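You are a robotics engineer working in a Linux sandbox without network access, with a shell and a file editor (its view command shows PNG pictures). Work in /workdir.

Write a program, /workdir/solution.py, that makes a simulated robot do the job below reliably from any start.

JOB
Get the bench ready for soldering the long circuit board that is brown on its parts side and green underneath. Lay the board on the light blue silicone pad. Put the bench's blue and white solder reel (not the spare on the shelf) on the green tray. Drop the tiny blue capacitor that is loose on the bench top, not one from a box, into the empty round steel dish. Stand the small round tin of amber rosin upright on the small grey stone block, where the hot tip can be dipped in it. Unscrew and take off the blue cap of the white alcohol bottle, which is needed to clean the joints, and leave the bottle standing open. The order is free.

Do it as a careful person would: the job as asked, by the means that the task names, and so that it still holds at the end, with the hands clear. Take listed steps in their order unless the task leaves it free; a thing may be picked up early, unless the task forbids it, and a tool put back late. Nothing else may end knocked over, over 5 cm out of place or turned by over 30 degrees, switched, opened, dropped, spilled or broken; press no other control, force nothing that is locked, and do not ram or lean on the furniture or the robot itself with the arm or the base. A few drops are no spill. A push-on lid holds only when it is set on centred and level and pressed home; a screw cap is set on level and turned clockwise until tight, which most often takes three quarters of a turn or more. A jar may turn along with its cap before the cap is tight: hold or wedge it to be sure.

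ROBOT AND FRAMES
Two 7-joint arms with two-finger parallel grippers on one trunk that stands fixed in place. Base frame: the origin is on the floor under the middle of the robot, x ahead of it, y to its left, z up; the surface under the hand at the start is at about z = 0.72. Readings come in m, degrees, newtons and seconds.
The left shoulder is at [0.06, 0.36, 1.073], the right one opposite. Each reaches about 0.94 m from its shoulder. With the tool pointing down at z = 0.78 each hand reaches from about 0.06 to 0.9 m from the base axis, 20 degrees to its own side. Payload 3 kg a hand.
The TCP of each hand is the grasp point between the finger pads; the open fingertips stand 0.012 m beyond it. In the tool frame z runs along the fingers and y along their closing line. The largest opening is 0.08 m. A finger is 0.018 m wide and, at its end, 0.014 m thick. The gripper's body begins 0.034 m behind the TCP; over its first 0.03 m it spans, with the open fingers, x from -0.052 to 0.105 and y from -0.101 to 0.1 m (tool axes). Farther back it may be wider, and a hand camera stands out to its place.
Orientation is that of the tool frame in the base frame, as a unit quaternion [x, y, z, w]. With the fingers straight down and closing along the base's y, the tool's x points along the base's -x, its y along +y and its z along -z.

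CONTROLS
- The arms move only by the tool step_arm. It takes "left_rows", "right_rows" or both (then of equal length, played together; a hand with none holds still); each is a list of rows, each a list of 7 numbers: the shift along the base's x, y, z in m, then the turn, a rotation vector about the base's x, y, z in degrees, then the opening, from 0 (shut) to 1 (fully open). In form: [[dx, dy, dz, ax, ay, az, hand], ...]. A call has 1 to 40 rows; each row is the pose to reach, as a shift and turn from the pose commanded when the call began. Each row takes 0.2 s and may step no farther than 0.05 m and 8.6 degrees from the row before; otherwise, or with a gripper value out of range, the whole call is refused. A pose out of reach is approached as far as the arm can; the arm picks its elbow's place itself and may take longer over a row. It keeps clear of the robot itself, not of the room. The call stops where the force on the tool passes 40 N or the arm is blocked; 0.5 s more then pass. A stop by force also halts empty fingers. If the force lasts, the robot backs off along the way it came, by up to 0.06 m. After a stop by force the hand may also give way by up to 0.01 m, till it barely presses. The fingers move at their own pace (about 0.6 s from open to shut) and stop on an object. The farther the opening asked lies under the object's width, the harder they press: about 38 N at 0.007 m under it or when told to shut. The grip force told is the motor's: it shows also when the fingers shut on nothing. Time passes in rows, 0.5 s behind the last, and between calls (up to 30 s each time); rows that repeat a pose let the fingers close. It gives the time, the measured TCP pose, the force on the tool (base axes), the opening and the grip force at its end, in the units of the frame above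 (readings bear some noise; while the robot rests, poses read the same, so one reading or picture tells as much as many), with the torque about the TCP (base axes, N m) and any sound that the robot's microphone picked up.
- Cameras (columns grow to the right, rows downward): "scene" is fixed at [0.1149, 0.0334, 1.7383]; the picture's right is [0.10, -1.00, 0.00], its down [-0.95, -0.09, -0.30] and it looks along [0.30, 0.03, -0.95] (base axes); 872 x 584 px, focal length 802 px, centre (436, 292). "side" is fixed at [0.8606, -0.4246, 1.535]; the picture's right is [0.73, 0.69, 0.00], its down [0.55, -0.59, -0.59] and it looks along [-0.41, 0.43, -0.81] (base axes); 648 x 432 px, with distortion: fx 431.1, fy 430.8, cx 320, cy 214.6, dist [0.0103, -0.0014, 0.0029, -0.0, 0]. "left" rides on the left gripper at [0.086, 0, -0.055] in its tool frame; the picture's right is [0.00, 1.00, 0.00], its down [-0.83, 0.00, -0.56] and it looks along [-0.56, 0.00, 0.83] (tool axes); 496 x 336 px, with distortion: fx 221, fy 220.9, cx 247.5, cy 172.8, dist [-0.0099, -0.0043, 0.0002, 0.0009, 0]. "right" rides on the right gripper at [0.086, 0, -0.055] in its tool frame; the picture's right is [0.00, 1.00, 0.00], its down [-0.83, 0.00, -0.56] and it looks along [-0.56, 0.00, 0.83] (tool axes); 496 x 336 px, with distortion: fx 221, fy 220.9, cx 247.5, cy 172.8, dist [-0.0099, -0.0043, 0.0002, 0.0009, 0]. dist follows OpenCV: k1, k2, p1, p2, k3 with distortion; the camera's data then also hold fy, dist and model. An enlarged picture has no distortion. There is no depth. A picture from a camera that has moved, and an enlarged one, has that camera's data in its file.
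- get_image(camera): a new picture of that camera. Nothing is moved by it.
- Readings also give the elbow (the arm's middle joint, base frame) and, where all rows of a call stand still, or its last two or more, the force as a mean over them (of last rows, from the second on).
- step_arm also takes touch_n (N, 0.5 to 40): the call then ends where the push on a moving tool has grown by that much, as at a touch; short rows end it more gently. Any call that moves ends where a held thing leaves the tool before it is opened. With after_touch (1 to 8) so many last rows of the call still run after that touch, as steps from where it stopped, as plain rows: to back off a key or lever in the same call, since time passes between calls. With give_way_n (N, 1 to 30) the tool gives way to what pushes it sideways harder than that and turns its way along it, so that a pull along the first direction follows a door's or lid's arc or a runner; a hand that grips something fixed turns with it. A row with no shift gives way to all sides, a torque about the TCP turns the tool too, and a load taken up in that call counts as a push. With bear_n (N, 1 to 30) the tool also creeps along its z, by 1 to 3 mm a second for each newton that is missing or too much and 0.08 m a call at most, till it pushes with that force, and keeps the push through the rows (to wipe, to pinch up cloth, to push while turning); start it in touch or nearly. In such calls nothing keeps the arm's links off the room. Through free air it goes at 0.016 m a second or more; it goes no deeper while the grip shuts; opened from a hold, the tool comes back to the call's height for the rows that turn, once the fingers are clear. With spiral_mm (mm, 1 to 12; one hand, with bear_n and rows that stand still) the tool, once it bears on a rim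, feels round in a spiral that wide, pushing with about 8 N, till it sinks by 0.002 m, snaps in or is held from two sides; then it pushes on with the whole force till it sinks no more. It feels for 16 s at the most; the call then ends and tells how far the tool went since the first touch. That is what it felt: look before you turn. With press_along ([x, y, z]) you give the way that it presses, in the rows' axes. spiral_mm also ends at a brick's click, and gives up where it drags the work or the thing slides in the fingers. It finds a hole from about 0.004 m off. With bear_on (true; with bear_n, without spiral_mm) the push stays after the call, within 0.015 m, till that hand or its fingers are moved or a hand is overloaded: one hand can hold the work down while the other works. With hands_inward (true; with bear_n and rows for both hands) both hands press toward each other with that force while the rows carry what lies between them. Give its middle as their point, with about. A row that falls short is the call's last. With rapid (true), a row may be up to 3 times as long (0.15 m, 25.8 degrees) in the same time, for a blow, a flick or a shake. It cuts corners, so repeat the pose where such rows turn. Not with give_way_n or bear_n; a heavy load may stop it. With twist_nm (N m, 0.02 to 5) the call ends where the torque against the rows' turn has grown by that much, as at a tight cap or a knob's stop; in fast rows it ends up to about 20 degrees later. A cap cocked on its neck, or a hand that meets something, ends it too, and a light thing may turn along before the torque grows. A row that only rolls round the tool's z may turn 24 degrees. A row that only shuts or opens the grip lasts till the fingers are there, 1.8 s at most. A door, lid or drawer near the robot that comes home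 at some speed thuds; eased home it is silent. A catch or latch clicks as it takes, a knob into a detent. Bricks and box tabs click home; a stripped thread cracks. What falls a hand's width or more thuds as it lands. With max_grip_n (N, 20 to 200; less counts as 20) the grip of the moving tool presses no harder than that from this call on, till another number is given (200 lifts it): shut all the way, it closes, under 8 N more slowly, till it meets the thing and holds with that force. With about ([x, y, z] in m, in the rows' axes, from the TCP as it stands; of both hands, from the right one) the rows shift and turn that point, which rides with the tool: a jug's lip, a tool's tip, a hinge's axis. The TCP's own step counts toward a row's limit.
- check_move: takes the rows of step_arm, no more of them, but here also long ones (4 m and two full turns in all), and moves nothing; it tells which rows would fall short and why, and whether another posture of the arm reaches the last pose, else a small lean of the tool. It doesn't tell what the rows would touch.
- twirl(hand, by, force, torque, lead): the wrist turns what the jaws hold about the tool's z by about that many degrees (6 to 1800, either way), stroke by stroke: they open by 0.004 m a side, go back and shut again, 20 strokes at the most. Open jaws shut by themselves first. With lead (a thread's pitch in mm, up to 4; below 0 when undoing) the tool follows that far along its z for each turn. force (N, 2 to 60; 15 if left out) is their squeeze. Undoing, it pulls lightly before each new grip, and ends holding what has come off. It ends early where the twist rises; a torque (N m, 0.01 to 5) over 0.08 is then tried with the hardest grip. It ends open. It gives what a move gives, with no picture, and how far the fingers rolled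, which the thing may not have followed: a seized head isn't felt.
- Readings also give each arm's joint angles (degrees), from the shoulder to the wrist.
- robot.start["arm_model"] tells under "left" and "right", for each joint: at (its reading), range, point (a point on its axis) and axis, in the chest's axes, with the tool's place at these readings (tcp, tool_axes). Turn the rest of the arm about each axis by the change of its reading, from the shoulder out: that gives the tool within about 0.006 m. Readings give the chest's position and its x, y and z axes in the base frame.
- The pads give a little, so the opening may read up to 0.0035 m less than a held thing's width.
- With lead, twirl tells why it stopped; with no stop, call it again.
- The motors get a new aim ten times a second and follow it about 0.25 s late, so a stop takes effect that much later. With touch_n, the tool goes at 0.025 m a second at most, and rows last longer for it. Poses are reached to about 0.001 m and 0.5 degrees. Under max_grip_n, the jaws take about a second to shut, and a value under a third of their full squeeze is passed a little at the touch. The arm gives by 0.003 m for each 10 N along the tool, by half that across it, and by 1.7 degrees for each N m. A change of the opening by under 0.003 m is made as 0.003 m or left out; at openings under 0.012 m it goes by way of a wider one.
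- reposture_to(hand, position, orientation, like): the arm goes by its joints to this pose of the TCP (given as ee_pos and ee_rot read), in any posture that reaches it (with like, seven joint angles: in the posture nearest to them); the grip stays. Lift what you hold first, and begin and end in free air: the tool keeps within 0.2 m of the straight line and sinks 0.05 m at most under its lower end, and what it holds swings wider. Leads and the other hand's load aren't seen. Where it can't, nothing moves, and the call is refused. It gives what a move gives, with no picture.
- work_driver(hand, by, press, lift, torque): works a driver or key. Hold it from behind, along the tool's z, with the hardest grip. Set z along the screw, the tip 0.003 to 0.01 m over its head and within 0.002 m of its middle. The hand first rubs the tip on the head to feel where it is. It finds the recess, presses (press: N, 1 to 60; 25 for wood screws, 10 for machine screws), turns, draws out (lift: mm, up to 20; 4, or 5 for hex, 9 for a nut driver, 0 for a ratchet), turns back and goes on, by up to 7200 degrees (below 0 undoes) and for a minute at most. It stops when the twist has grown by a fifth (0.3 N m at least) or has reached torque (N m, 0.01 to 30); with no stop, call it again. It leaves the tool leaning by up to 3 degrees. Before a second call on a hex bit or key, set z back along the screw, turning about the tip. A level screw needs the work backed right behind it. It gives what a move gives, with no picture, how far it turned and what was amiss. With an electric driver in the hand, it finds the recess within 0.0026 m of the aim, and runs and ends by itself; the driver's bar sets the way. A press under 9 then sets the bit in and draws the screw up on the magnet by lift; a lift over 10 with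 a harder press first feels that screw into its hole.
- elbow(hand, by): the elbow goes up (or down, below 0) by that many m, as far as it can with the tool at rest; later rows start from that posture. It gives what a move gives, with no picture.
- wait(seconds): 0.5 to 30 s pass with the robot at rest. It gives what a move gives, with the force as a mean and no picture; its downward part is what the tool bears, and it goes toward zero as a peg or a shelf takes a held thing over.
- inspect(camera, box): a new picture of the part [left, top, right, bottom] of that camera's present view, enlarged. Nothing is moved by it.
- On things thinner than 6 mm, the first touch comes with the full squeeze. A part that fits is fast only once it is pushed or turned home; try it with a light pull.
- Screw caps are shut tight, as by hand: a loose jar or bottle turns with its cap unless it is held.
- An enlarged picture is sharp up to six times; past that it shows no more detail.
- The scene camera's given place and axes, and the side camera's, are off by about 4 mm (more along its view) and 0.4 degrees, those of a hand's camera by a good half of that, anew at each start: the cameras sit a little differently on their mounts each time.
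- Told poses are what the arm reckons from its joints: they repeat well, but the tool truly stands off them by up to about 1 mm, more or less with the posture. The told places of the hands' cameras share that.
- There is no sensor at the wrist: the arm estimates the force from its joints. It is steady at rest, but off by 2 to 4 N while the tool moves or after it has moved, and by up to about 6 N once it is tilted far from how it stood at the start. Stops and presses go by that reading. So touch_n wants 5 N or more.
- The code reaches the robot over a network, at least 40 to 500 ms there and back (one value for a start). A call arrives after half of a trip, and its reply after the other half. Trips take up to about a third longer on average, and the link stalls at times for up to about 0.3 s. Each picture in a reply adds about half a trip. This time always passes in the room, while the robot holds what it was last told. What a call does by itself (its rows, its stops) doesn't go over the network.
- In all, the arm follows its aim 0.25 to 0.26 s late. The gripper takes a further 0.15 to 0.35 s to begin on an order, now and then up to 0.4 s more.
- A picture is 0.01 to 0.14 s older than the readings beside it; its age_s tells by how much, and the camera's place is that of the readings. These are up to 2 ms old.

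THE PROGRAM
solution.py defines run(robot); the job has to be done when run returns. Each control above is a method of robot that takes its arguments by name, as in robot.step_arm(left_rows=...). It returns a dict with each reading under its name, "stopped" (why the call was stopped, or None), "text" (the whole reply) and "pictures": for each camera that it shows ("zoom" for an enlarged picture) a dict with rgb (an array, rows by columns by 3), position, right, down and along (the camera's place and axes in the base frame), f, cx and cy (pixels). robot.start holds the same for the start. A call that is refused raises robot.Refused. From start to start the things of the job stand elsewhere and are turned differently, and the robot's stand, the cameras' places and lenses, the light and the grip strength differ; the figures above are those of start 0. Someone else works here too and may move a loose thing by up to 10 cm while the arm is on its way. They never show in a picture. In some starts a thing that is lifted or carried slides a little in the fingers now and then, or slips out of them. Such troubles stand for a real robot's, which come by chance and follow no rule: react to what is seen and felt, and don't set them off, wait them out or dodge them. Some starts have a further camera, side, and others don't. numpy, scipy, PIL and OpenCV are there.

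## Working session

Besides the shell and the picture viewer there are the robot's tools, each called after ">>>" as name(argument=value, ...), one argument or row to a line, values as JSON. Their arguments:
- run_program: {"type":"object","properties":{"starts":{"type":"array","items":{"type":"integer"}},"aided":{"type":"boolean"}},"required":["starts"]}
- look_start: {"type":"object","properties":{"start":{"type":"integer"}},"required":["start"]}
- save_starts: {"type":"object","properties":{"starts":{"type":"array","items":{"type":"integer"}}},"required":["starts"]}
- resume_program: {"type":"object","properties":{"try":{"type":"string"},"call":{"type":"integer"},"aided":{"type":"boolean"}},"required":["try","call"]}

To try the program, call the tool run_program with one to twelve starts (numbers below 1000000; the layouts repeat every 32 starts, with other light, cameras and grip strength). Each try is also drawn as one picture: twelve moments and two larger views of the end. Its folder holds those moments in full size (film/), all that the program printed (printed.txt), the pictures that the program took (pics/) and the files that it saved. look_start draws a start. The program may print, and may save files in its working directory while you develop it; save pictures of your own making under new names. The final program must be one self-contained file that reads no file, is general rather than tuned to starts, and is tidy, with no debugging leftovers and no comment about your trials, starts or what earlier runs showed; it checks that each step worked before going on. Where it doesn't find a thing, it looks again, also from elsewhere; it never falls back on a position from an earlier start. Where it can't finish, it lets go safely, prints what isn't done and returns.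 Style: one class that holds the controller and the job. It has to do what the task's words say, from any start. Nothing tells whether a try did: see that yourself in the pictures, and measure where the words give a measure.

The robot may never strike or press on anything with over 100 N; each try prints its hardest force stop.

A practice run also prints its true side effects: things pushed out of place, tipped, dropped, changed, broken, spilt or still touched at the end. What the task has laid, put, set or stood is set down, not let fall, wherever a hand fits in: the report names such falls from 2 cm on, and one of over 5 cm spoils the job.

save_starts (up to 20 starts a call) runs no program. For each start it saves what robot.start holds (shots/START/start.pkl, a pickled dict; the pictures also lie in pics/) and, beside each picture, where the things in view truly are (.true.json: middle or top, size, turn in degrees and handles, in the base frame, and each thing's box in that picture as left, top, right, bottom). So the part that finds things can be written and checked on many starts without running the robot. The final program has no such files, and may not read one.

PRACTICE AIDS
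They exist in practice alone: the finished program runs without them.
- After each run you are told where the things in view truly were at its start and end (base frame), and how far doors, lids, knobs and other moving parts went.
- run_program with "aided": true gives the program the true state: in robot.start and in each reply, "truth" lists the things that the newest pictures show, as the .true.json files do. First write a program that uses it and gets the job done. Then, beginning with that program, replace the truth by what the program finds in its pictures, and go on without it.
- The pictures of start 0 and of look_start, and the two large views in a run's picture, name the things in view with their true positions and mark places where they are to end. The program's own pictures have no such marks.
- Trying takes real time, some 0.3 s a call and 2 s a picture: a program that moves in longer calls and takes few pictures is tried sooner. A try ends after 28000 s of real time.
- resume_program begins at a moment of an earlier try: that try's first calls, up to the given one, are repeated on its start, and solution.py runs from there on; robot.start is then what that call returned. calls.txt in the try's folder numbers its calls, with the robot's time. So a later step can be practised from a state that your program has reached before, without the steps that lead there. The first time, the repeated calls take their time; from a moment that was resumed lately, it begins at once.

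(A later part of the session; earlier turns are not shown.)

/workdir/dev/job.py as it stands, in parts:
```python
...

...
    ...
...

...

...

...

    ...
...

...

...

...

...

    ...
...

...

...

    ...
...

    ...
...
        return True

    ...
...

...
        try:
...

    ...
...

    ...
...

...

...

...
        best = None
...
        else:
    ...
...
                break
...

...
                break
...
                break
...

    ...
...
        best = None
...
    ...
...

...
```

View /workdir/view/a.png

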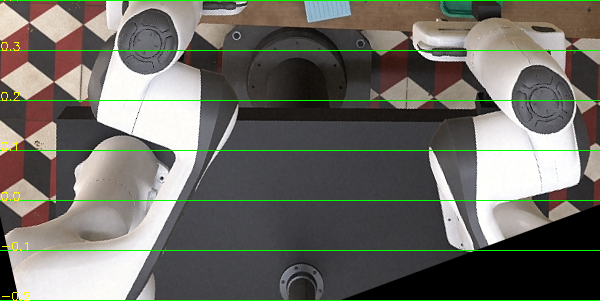

